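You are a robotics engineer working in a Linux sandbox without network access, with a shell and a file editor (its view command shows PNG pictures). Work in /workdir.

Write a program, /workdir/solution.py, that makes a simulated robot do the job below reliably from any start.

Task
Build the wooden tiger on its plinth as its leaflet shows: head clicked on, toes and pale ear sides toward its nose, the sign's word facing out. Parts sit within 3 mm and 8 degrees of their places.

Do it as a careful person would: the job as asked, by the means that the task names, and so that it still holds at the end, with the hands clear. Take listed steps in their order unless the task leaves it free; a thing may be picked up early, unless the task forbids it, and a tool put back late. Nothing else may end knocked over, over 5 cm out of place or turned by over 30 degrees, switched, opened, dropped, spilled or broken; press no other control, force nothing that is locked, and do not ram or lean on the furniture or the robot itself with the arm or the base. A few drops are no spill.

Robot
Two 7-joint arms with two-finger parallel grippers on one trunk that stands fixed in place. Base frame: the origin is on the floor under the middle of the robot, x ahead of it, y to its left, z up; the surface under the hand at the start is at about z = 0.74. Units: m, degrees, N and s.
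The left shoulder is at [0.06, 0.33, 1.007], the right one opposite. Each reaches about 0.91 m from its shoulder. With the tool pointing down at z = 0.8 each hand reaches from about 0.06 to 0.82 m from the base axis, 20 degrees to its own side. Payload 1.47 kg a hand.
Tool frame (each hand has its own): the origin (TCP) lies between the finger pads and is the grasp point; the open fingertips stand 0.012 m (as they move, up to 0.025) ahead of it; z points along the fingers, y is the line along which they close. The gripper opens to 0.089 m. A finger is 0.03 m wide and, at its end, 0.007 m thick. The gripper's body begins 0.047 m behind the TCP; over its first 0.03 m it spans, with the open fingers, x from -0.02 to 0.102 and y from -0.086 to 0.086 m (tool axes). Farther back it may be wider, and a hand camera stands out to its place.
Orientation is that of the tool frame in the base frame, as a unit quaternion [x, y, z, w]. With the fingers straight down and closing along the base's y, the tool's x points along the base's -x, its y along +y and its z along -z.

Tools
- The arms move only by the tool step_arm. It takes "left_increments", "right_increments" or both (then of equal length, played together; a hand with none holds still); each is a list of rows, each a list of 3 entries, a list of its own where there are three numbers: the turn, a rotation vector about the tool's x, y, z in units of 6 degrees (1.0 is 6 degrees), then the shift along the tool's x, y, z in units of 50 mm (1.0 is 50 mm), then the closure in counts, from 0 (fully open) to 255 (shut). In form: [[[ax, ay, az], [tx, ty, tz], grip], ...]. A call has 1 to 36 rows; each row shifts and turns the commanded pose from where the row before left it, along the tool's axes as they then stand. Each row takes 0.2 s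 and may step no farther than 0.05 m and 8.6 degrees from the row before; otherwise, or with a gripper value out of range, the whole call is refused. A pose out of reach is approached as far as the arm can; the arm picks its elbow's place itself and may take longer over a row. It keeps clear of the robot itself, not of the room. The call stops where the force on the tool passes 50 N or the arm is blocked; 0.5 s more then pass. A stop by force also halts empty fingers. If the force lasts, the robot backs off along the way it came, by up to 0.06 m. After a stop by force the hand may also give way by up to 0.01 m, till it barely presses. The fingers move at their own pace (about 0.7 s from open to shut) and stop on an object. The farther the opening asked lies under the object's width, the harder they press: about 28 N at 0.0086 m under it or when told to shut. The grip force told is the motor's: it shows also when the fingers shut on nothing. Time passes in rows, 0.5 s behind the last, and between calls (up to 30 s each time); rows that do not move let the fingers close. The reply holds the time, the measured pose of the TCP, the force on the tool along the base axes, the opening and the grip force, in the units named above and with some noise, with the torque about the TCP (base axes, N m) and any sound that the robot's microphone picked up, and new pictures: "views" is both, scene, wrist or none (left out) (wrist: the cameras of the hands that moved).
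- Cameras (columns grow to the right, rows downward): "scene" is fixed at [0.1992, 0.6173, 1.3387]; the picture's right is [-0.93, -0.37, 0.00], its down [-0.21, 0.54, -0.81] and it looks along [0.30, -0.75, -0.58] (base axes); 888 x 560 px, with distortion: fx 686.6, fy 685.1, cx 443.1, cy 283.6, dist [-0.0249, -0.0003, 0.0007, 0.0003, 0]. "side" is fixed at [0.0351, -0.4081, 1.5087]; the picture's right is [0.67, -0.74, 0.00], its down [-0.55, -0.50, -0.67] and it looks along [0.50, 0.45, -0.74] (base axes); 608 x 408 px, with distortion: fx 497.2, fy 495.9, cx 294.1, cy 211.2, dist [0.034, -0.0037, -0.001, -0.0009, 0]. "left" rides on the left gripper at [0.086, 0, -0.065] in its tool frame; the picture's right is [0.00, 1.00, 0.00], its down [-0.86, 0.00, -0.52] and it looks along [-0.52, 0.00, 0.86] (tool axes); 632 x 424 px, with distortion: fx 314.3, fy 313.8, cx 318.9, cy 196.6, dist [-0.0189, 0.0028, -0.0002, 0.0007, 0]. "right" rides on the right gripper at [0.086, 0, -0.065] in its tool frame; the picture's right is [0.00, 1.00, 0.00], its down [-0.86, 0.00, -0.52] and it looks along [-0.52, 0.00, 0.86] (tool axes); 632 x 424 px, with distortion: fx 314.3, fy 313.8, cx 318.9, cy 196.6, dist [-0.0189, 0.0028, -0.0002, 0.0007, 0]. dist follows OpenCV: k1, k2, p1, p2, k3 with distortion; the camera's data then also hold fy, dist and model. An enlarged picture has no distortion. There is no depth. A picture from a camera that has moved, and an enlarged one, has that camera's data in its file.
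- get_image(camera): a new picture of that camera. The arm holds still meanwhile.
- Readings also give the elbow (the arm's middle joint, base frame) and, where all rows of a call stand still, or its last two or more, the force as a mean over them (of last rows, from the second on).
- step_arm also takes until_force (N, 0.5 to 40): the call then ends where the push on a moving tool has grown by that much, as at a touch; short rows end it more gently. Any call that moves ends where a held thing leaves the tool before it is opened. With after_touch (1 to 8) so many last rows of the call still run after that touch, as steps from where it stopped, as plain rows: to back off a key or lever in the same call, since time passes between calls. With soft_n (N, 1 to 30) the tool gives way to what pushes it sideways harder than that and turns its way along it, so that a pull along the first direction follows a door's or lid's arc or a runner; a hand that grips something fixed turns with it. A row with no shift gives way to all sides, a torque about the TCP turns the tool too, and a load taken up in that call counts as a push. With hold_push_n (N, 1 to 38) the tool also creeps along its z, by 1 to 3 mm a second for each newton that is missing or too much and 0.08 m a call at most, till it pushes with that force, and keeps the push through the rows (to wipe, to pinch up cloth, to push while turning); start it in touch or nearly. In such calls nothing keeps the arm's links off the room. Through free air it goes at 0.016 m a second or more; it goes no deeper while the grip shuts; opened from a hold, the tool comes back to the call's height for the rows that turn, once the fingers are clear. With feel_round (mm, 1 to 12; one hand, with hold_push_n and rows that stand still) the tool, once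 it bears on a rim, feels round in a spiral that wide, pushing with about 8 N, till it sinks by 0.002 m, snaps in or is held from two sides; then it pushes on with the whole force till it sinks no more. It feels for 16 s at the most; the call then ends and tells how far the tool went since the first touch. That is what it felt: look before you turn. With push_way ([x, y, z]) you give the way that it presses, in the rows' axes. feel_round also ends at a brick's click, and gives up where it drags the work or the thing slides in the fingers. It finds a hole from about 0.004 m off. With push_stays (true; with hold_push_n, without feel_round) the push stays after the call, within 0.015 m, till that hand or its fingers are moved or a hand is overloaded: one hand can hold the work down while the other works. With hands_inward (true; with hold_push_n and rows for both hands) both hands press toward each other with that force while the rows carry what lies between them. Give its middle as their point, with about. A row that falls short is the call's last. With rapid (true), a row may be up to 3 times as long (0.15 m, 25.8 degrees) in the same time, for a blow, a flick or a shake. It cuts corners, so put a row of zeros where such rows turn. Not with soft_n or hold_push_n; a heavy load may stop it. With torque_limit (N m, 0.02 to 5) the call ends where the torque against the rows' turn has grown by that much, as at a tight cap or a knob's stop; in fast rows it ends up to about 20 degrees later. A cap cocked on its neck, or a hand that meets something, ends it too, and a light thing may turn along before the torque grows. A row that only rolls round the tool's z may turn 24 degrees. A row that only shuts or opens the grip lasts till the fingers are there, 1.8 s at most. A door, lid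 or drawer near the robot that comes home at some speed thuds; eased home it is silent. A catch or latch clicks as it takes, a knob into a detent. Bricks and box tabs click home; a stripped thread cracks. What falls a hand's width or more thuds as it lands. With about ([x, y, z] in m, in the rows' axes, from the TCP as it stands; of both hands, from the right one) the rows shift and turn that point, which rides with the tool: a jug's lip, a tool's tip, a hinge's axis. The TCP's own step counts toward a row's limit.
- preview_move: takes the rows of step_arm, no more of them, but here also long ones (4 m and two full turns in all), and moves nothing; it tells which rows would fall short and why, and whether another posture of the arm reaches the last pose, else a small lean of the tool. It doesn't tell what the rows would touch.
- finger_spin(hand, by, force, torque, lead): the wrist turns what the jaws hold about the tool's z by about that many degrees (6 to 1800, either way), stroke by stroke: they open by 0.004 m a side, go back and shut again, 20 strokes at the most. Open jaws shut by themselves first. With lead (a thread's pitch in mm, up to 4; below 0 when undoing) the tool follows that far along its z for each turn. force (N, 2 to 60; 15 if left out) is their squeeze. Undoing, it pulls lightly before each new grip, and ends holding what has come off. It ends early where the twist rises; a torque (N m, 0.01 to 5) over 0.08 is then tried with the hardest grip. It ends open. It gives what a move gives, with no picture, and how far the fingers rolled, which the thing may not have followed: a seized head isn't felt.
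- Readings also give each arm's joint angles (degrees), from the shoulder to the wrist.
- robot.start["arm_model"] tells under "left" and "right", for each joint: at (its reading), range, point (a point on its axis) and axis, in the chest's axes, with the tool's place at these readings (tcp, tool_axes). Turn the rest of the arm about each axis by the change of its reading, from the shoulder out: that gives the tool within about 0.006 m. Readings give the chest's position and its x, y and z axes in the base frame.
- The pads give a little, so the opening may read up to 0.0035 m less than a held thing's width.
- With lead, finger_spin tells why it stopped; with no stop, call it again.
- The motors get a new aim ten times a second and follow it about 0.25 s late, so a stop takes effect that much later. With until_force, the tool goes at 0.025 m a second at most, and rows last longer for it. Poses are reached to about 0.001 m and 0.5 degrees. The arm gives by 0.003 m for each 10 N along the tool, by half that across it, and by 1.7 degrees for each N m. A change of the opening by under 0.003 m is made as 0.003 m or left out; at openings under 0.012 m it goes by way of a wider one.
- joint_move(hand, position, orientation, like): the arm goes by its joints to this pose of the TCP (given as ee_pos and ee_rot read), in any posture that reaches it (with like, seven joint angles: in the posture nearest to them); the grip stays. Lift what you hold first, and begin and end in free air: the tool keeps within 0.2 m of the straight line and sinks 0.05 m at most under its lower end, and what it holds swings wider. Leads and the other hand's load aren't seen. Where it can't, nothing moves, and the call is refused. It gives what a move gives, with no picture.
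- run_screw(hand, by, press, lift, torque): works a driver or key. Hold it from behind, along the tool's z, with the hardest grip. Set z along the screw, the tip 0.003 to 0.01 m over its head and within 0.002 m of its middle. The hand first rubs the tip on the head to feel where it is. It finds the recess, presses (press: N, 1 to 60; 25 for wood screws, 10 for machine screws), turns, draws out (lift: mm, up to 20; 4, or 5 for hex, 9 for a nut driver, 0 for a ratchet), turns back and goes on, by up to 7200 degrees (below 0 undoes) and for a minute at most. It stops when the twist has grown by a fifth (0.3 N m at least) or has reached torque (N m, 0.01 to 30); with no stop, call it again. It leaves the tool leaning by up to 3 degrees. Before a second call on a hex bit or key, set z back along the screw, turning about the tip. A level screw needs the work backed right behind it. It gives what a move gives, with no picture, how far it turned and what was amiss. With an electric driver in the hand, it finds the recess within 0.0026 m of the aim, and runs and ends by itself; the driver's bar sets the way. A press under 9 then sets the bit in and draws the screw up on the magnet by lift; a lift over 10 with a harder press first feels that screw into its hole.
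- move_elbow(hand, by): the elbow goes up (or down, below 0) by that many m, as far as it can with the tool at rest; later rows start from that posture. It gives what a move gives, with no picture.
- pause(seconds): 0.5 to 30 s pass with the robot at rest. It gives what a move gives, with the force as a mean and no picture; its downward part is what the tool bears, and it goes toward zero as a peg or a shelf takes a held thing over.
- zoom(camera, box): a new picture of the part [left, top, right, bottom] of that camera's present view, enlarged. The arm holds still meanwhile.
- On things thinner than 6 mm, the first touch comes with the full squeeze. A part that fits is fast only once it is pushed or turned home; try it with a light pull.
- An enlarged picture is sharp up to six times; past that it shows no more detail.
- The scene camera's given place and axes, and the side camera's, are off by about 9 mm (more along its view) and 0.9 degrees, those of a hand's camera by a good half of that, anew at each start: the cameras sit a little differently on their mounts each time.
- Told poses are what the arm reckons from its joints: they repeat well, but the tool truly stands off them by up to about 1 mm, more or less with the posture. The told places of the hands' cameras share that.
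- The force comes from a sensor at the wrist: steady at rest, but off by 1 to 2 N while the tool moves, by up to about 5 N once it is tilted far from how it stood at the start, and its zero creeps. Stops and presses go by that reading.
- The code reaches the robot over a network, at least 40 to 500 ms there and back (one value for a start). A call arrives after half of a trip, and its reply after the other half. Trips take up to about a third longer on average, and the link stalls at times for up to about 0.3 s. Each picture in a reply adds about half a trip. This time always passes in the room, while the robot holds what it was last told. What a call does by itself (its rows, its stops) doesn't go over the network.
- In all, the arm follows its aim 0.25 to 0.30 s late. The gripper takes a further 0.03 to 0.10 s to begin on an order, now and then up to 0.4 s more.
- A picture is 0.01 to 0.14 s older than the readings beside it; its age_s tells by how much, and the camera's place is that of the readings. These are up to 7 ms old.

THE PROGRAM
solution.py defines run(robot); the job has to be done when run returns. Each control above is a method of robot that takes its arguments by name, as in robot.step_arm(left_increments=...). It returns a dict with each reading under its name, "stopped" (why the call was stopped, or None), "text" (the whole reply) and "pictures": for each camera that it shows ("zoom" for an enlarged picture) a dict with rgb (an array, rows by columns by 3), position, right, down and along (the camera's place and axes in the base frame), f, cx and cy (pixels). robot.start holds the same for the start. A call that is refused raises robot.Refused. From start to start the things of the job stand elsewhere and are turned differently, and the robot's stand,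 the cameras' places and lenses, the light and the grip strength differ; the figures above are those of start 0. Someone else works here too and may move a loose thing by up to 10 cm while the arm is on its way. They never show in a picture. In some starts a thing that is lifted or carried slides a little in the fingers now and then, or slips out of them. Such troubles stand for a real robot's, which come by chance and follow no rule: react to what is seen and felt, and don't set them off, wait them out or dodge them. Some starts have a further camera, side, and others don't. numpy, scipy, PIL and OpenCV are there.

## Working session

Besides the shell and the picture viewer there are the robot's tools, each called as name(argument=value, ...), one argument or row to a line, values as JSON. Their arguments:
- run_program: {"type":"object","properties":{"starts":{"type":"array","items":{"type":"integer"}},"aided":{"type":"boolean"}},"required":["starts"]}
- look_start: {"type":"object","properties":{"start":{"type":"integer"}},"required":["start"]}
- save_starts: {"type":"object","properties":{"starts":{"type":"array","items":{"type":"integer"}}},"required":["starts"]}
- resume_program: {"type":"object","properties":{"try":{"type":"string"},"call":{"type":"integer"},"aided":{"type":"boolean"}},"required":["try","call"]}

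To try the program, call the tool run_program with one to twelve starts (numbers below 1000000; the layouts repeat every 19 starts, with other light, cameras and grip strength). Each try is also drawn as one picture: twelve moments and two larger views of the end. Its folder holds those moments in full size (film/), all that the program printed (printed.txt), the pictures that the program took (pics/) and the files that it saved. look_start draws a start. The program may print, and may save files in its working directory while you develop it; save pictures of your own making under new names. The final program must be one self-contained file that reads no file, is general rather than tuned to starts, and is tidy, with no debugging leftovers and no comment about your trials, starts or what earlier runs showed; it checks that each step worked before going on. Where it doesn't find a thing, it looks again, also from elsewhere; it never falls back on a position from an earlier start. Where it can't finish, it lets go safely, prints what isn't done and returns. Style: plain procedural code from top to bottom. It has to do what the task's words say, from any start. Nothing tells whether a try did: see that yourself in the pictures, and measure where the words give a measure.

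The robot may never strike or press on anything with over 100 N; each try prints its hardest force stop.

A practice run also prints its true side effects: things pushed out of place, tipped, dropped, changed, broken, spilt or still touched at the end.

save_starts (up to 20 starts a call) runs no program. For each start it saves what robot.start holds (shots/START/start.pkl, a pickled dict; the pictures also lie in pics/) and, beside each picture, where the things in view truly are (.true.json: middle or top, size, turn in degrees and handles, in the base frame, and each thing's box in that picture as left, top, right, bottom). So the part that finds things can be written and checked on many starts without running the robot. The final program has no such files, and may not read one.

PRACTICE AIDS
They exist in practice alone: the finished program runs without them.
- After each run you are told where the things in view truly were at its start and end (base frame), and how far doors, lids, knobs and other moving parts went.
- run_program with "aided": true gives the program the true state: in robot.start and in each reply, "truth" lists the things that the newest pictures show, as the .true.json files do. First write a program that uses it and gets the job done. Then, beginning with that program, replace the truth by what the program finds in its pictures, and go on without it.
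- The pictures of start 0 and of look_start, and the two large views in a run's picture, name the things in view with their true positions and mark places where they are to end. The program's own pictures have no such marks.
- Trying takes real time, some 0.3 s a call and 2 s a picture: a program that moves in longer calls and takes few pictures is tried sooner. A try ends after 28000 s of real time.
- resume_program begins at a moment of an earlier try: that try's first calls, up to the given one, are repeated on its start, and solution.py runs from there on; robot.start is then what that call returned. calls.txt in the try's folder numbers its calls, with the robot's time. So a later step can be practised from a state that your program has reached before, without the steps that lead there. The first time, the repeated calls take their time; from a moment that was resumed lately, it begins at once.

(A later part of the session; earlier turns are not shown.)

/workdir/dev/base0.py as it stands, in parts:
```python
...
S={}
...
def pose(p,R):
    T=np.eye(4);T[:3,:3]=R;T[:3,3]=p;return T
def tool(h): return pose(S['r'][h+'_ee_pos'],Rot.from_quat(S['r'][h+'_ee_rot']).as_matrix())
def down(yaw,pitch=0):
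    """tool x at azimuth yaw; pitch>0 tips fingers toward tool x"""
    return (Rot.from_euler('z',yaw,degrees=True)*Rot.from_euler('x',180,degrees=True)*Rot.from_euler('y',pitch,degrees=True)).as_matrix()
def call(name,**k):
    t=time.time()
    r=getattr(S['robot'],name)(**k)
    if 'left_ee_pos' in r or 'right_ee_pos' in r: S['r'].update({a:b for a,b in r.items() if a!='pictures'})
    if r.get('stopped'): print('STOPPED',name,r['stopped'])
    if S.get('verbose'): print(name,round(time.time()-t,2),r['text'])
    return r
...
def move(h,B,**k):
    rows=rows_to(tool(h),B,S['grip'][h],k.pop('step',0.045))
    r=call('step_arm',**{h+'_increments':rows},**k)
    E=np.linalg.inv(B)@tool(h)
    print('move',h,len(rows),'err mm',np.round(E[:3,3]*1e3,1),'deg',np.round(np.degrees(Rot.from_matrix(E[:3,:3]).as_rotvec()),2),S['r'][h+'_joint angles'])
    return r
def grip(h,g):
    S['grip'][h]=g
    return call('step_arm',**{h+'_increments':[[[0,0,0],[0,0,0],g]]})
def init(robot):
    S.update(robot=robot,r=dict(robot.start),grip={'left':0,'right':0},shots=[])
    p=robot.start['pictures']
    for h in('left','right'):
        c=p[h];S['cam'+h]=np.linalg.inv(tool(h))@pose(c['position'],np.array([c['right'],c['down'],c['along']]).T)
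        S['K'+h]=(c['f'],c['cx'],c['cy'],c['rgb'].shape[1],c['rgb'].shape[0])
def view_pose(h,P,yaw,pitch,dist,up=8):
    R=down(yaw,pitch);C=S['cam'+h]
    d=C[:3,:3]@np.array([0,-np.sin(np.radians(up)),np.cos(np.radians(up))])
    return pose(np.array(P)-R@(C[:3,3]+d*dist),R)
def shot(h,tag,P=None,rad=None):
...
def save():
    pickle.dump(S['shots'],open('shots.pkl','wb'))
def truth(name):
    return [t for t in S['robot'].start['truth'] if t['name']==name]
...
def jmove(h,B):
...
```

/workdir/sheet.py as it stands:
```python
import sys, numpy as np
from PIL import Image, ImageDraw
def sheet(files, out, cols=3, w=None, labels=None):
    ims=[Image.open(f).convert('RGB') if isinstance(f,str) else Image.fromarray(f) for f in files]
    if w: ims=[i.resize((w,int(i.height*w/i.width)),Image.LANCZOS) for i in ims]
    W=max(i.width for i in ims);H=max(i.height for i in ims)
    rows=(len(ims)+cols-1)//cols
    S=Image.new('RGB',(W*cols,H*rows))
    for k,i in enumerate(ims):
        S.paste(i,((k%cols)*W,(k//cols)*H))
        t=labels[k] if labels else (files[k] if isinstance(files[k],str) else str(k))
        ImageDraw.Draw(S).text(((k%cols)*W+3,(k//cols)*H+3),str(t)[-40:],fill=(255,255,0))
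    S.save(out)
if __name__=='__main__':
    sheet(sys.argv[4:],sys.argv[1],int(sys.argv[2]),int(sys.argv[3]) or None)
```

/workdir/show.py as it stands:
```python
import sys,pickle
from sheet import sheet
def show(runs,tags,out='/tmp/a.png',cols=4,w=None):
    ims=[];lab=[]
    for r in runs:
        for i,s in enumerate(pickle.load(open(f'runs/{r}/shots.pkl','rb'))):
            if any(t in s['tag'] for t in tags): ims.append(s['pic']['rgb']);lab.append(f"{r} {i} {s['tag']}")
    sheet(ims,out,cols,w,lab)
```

View /tmp/a.png

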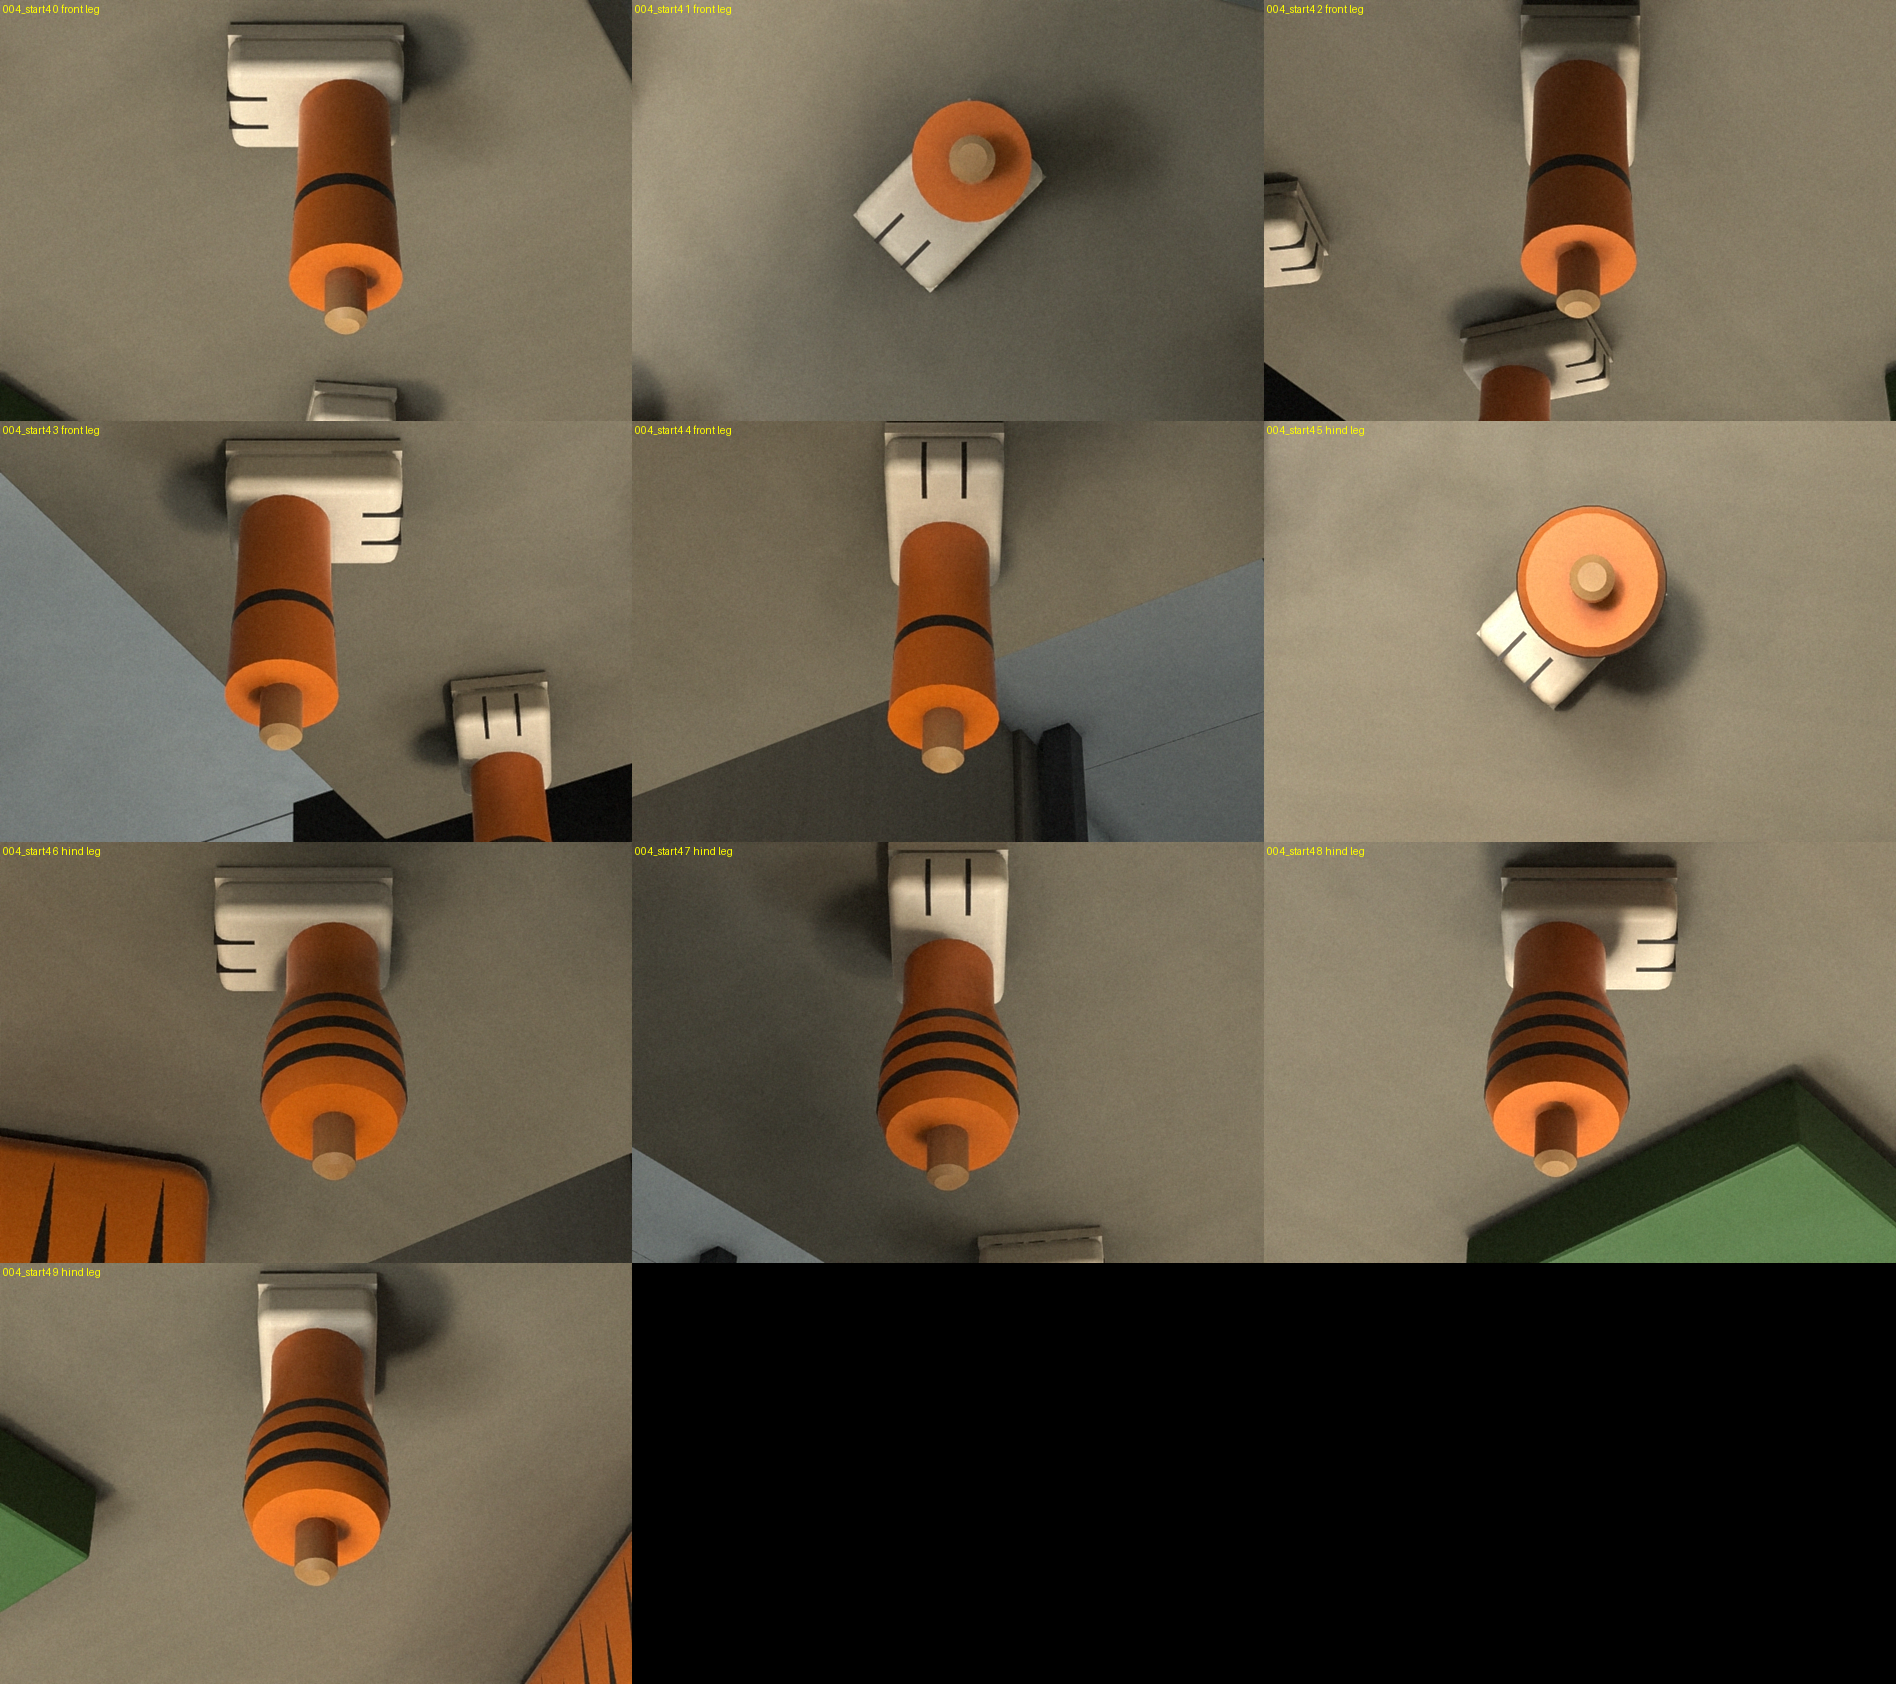

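View /tmp/b.png

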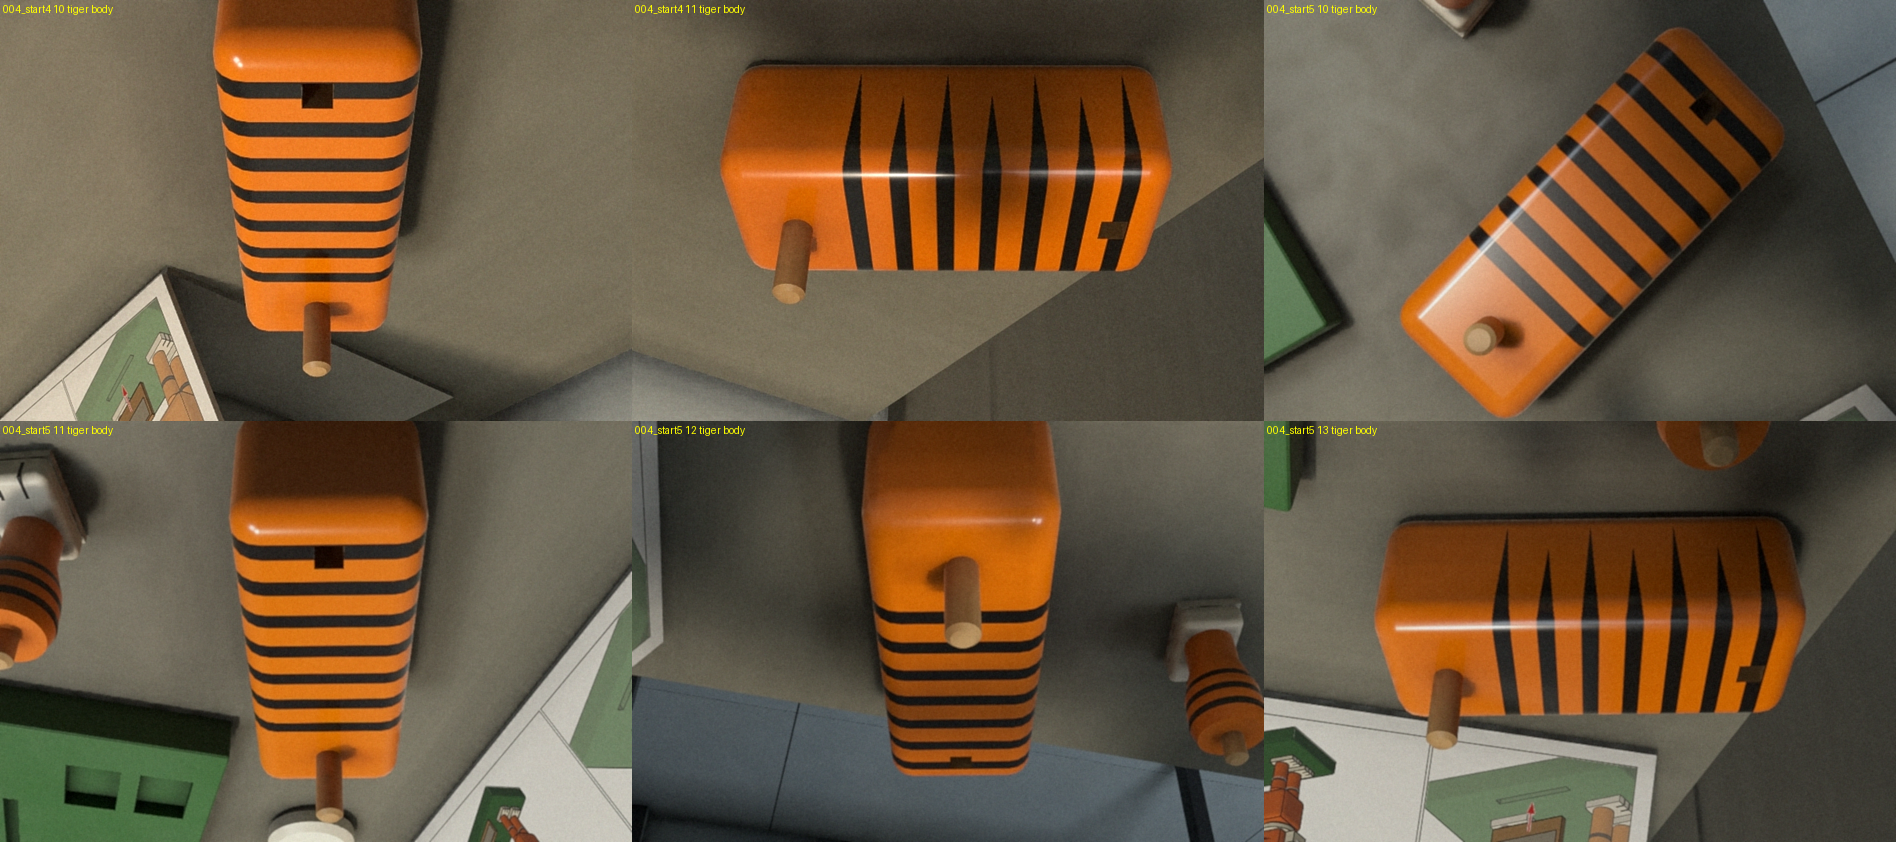

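View /tmp/c.png

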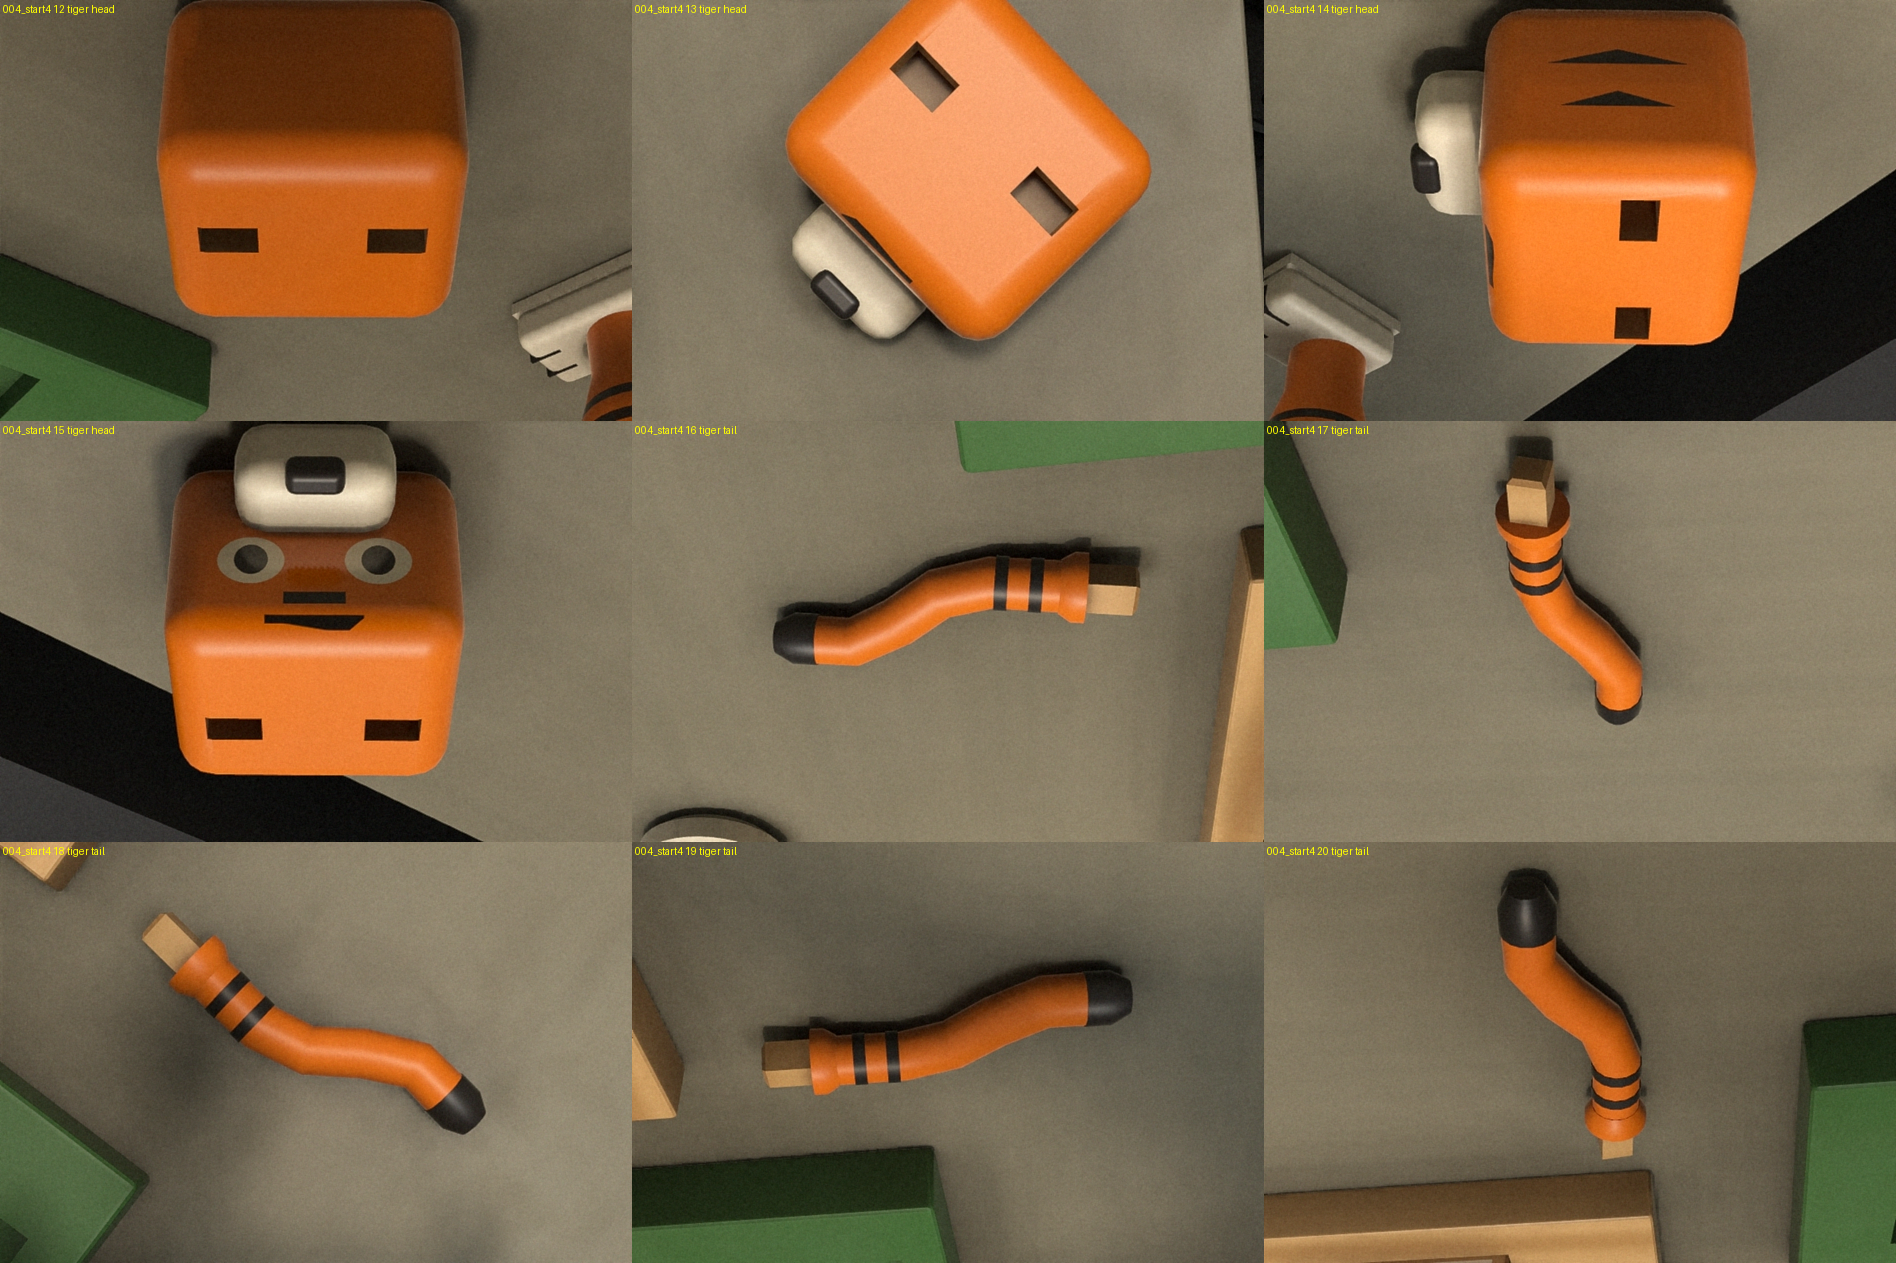

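View /tmp/d.png

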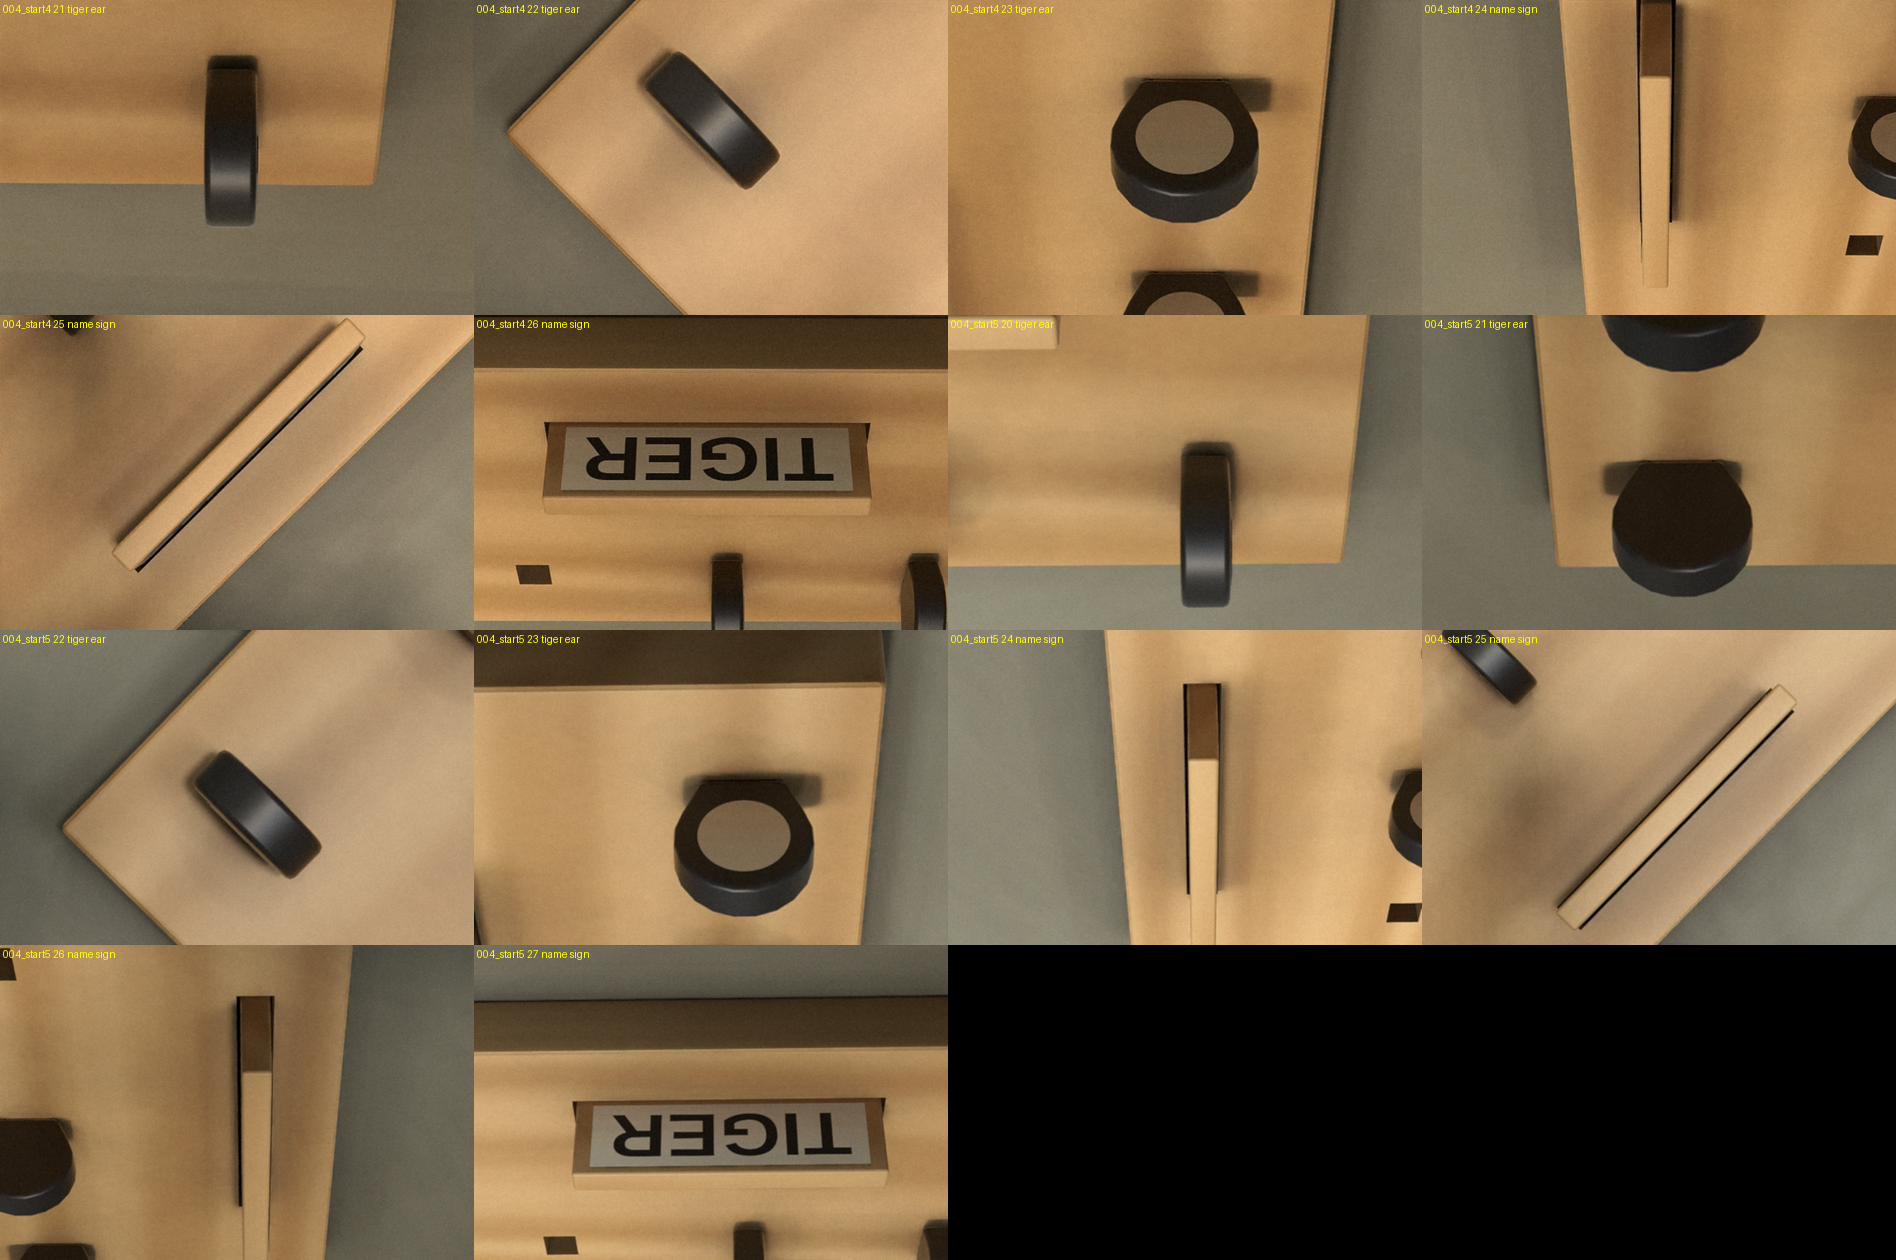

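```bash
cd /workdir; cat > dev/ex3.py <<'E'
def counts(w): return int(np.clip(255*(1-w/0.089),0,255))
def run(robot):
    init(robot)
    jmove('right',pose([0.35,-0.35,1.1],down(-90)))
    jmove('left',pose([0.4,0.1,1.0],down(0)))
    P=np.array([0.4,0.1,1.02])
    jmove('right',view_pose('right',P,-90,-67,0.27))
    for g in (0,64,128,192,230,255):
        r=grip('left',g);print(g,r['left_finger_gap'],r['time'])
        shot('right','fingerA%d'%g,P,.07);S['shots'][-1]['other']=tool('left');S['shots'][-1]['ogap']=r['left_finger_gap']
    jmove('left',pose([0.4,0.1,1.0],down(90)))
    for g in (255,230,192,128,64,0):
        r=grip('left',g);print(g,r['left_finger_gap'],r['time'])
        shot('right','fingerB%d'%g,P,.07);S['shots'][-1]['other']=tool('left');S['shots'][-1]['ogap']=r['left_finger_gap']
        shot('left','own%d'%g)
    shot('right','hand');S['shots'][-1]['other']=tool('left')
    jmove('left',pose([0.4,0.1,1.0],down(-90)))
    shot('right','hand');S['shots'][-1]['other']=tool('left')
    jmove('left',pose([0.4,0.1,1.0],down(0)))
    shot('right','hand');S['shots'][-1]['other']=tool('left')
    for name,i,off,dyaw,z,w,rad in(('hind leg',1,.006,90,.80,.028,.05),('tiger body',0,0,0,.79,.056,.07),('tiger head',0,.007,0,.78,.056,.045),('neck ruff',0,0,0,.766,.046,.035),('tiger ear',0,0,90,.785,.008,.03),('name sign',0,0,0,.785,.006,.04)):
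        t=truth(name)[i];c=np.array(t['centre']);a=np.radians(t['yaw'])
        c=c+off*np.array([np.cos(a),np.sin(a),0]);c[2]=z
        az=np.degrees(np.arctan2(c[1]-.33,c[0]-.06))
        yaw=min((t['yaw']+dyaw,t['yaw']+dyaw+180),key=lambda y:abs((y-az+180)%360-180))
        G=pose(c,down(yaw));U=G.copy();U[2,3]=0.95
        jmove('right',pose([0.35,-0.4,1.15],down(-90)))
        jmove('left',U);grip('left',counts(w+.025));move('left',G)
        r=grip('left',counts(w-.009));print(name,r['left_finger_gap'],r['left_grip_force'],r['left_ft_force'])
        move('left',U);r=call('pause',seconds=1);print(r['left_finger_gap'],r['left_ft_force'])
        shot('left','in '+name,tool('left')[:3,3]+[0,0,-.02],.05)
        for k,(y,p,vp) in enumerate(((0,0,-67),(90,0,-67),(90,-60,-97))):
            B=pose([0.4,0.1,1.0 if k<2 else 1.08],down(y,p));jmove('left',B)
            P=B[:3,3]+B[:3,2]*.03
            if k!=1: jmove('right',view_pose('right',P,-90,vp,0.27))
            shot('right','show '+name,P,rad);S['shots'][-1]['other']=tool('left')
        jmove('right',pose([0.35,-0.4,1.15],down(-90)))
        jmove('left',U);G[2,3]+=.02;move('left',G);G[2,3]-=.02;r=move('left',G,until_force=5,step=.005);print(r['text'])
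        grip('left',counts(w+.02));move('left',U)
        save()
E
cat dev/base0.py dev/ex3.py > solution.py
```

```text
(no output)
```

run_program(
  starts=[4],
  aided=true,
)

```text
start 4: the program ran to its end; ended at 267 s after 171 calls; force stops 0; side effects: none; picture: runs/005_start4/film.png
truly, at the start (base frame, m): tiger plinth middle [0.422, 0.103, 0.751], turned 92.0 degrees; front leg middle [0.345, 0.344, 0.774], turned 59.0 degrees; front leg middle [0.249, 0.344, 0.774], turned 158.0 degrees; hind leg middle [0.283, 0.265, 0.774], turned 169.0 degrees; hind leg middle [0.469, 0.28, 0.774], turned 141.0 degrees; tiger body middle [0.607, 0.292, 0.779], turned 127.0 degrees; neck ruff middle [0.272, -0.169, 0.747], turned -140.0 degrees; tiger ear middle [0.501, -0.06, 0.763], turned -88.0 degrees; tiger ear middle [0.503, -0.11, 0.763], turned -88.0 degrees; tiger tail middle [0.36, -0.053, 0.747], turned -95.0 degrees; name sign middle [0.45, -0.117, 0.761], turned -88.0 degrees; tiger head middle [0.277, 0.167, 0.763], turned -141.0 degrees; long rose stem middle [0.505, -0.338, 0.832], turned -90.0 degrees; leaf sprig middle [0.385, -0.34, 0.795], turned -90.0 degrees; short rose stem middle [0.445, -0.34, 0.812], turned -90.0 degrees; leaf sprig middle [0.325, -0.34, 0.795], turned -90.0 degrees
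truly, at the end (base frame, m): tiger plinth middle [0.422, 0.103, 0.751], turned 92.0 degrees; front leg middle [0.345, 0.344, 0.774], turned 59.0 degrees; front leg middle [0.249, 0.344, 0.774], turned 158.0 degrees; hind leg middle [0.283, 0.265, 0.774], turned 169.0 degrees; hind leg middle [0.468, 0.281, 0.774], turned 141.0 degrees; tiger body middle [0.608, 0.289, 0.779], turned 130.0 degrees; neck ruff middle [0.271, -0.169, 0.747], turned -146.0 degrees; tiger ear middle [0.502, -0.059, 0.763], turned -88.0 degrees; tiger ear middle [0.503, -0.11, 0.763], turned -88.0 degrees; tiger tail middle [0.36, -0.053, 0.747], turned -95.0 degrees; name sign middle [0.451, -0.117, 0.761], turned -88.0 degrees; tiger head middle [0.281, 0.171, 0.763], turned -141.0 degrees; parts stand middle [0.478, -0.115, 0.748], turned -88.0 degrees; long rose stem middle [0.505, -0.338, 0.832], turned -90.0 degrees; short rose stem middle [0.445, -0.34, 0.812], turned -90.0 degrees; leaf sprig middle [0.385, -0.34, 0.795], turned -90.0 degrees
truly, parts that move: light switch rocker turns from -7 (shut) to 7 (open) degrees: 7 at the start, 7 to 7 on the way, 7 at the end
 [46.8, 24.7, 2.7, 86.8, -1.3, 68.5, -38.4] [ 49.  25.   0.  87.   0.  68. -39.]
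move left 4 err mm [0.1 0.2 1. ] deg [ 0.   -0.16  0.06] [47.6, 36.5, 1.6, 97.3, -1.4, 46.4, -38.3]
name sign 0.0059 27.5 [-1.0, 0.3, 0.6]
move left 4 err mm [-1.2  0.1  0.8] deg [-0.17  0.32  0.06] [46.1, 24.5, 3.2, 87.5, -1.0, 68.0, -38.6]
0.0059 [-0.9, 0.1, 0.4]
jmove left dt 2.7 dq 73.0 err mm [ 0.4 -0.2  0. ] deg [0.23 0.11 0.  ] [33.0, -12.4, 1.0, 124.6, 0.0, 67.8, 34.0] [ 34. -12.   0. 125.   0.  68.  34.]
jmove right dt 2.5 dq 75.0 err mm [0.  0.2 0.1] deg [-0.22 -0.16 -0.05] [11.1, -17.9, -2.4, 144.9, 75.4, 69.4, 57.4] [ 12. -18.  -3. 145.  75.  69.  58.]
jmove left dt 3.1 dq 90.0 err mm [ 0.2  0.5 -0.3] deg [-0.08  0.08 -0.  ] [31.7, -12.5, 2.2, 124.6, 0.4, 67.8, 123.8] [ 34. -12.   0. 125.   0.  68. 124.]
jmove left dt 2.7 dq 63.0 err mm [-0.4  0.3 -0. ] deg [ 0.01 -0.02  0.18] [10.1, -24.6, -3.3, 139.0, 63.1, 71.8, 71.7] [ 10. -25.  -3. 139.  63.  72.  72.]
jmove right dt 1.5 dq 221.0 err mm [ 0.5 -0.2  0.1] deg [-0.23  0.12  0.01] [7.6, -0.7, -13.2, 147.6, 88.9, 98.7, 33.4] [ -33.   36.   31.  133.  -99.  -81. -163.]
jmove right dt 3.1 dq 89.0 err mm [ 0.5 -0.1 -0.3] deg [0.16 0.   0.16] [-15.4, -31.9, 1.1, 115.8, 0.6, 95.9, 75.8] [-14. -32.  -0. 116.  -0.  96.  76.]
jmove left dt 3.7 dq 111.0 err mm [ 0.6 -0.2 -0.5] deg [-0.    0.16 -0.11] [46.7, 24.7, 2.7, 87.0, -1.0, 68.2, -38.4] [ 49.  25.   0.  87.   0.  68. -39.]
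move left 4 err mm [-1.7  0.1  0.9] deg [-0.24 -0.09 -0.11] [47.7, 34.3, 1.3, 97.1, -0.9, 48.8, -38.5]
move left 4 err mm [ 0.5 -0.9 -1.2] deg [0.24 0.09 0.22] [47.7, 36.2, 1.4, 97.3, -1.3, 46.2, -38.5]
time: 264.0
left_ee_pos: [0.4509, -0.1175, 0.7862]
left_ee_rot: [0.718, -0.696, 0.002, -0.001]
left_ft_force: [-0.9, -0.1, 0.5]
left_torque: [-0.02, -0.1, 0.01]
left_finger_gap: 0.0059
left_grip_force: 26.7
left_joint angles: [47.7, 36.2, 1.4, 97.3, -1.3, 46.2, -38.5]
left_elbow: [0.2039, 0.17, 1.2121]
right_ee_pos: [0.35, -0.4003, 1.15]
right_ee_rot: [-0.706, 0.708, -0.001, 0.0]
right_ft_force: [0.0, -0.8, 0.5]
right_torque: [0.12, 0.02, 0.01]
right_finger_gap: 0.0889
right_grip_force: 0.1
right_joint angles: [-15.4, -31.9, 1.2, 115.9, 0.6, 95.9, 75.8]
right_elbow: [-0.0459, -0.3, 1.283]
left joints allow a turn about the tool's z of: [170.0, -240.0]
chest position: [0.0, 0.0001, 1.0069]
chest axes: [[1.0, 0.0, 0.0], [0.0, 1.0, 0.0], [0.0, 0.0, 1.0]]
move left 4 err mm [0.1 0.5 1.1] deg [ 0.16 -0.16  0.22] [46.7, 24.9, 2.9, 86.9, -1.5, 68.4, -38.3]
```

```bash
cd /workdir; grep -v "^jmove\|^move\|^right_\|chest\|elbow\|angles\|_rot" runs/005_start4/printed.txt | head -120
```

```text
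0 0.0889 11.7
64 0.0669 13.3
128 0.044 14.8
192 0.022 16.6
230 0.0079 18.1
255 0.0 19.7
255 0.0 23.8
230 0.0099 25.7
192 0.022 27.6
128 0.044 29.6
64 0.0669 31.7
0 0.0889 33.6
hind leg 0.0275 27.8 [-0.2, 0.0, 0.1]
0.0275 [-0.2, 0.1, -0.4]
STOPPED step_arm stopped in row 4 (left hand): the force on the tool changed by as much as was asked; the commanded pose now lies on the row's line, as far along as the tool got
time: 76.7
left_ee_pos: [0.4643, 0.2842, 0.8001]
left_ft_force: [-0.4, 0.0, -0.3]
left_torque: [-0.01, -0.07, 0.01]
left_finger_gap: 0.0275
left_grip_force: 27.6
left joints allow a turn about the tool's z of: [230.0, -120.0]
stopped in row 4 (left hand): the force on the tool changed by as much as was asked; the commanded pose now lies on the row's line, as far along as the tool got
tiger body 0.0561 24.1 [0.1, 0.4, 0.0]
STOPPED step_arm stopped in row 4 (left hand): the held thing left the tool; the commanded pose is now the measured one
0.0469 [-0.6, 0.0, 0.0]
STOPPED step_arm stopped in row 2 (left hand): the force on the tool changed by as much as was asked; the commanded pose now lies on the row's line, as far along as the tool got
time: 113.6
left_ee_pos: [0.6077, 0.2929, 0.8161]
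left_ft_force: [-2.3, -0.3, 4.6]
left_torque: [0.0, -0.2, -0.02]
left_finger_gap: 0.044
left_grip_force: 0.0
left joints allow a turn about the tool's z of: [160.0, -260.0]
stopped in row 2 (left hand): the force on the tool changed by as much as was asked; the commanded pose now lies on the row's line, as far along as the tool got
tiger head 0.0561 27.2 [-0.8, 0.0, 0.1]
0.0561 [-0.6, 0.1, -0.6]
STOPPED step_arm stopped in row 5 (left hand): the force on the tool changed by as much as was asked; the commanded pose now lies on the row's line, as far along as the tool got
time: 149.8
left_ee_pos: [0.2717, 0.1625, 0.7835]
left_ft_force: [-0.7, -0.3, 0.2]
left_torque: [0.0, -0.15, -0.01]
left_finger_gap: 0.0561
left_grip_force: 27.7
left joints allow a turn about the tool's z of: [300.0, -130.0]
stopped in row 5 (left hand): the force on the tool changed by as much as was asked; the commanded pose now lies on the row's line, as far along as the tool got
neck ruff 0.0488 28.2 [-0.8, -0.1, 0.0]
0.0488 [-0.7, 0.1, 0.0]
time: 189.2
left_ee_pos: [0.272, -0.1686, 0.765]
left_ft_force: [-0.6, -0.1, 0.4]
left_torque: [-0.02, -0.13, 0.01]
left_finger_gap: 0.0488
left_grip_force: 28.2
left joints allow a turn about the tool's z of: [140.0, -280.0]
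tiger ear 0.0079 27.6 [-0.7, -0.1, 0.3]
0.0079 [-0.7, -0.1, 0.1]
time: 227.3
left_ee_pos: [0.5012, -0.0597, 0.7851]
left_ft_force: [-0.7, 0.2, 0.4]
left_torque: [-0.03, -0.12, 0.01]
left_finger_gap: 0.0079
left_grip_force: 28.2
left joints allow a turn about the tool's z of: [250.0, -160.0]
name sign 0.0059 27.5 [-1.0, 0.3, 0.6]
0.0059 [-0.9, 0.1, 0.4]
time: 264.0
left_ee_pos: [0.4509, -0.1175, 0.7862]
left_ft_force: [-0.9, -0.1, 0.5]
left_torque: [-0.02, -0.1, 0.01]
left_finger_gap: 0.0059
left_grip_force: 26.7
left joints allow a turn about the tool's z of: [170.0, -240.0]
```

```bash
cd /workdir; python3 -c "
from show import *
show(['005_start4'],['fingerA0','fingerA128','fingerA255','fingerB0','fingerB128','fingerB255','own0','own128','own255','hand'],cols=4,w=474)
show(['005_start4'],['in ','show'],'/tmp/b.png',cols=4,w=474)
"
```

```text
(no output)
```

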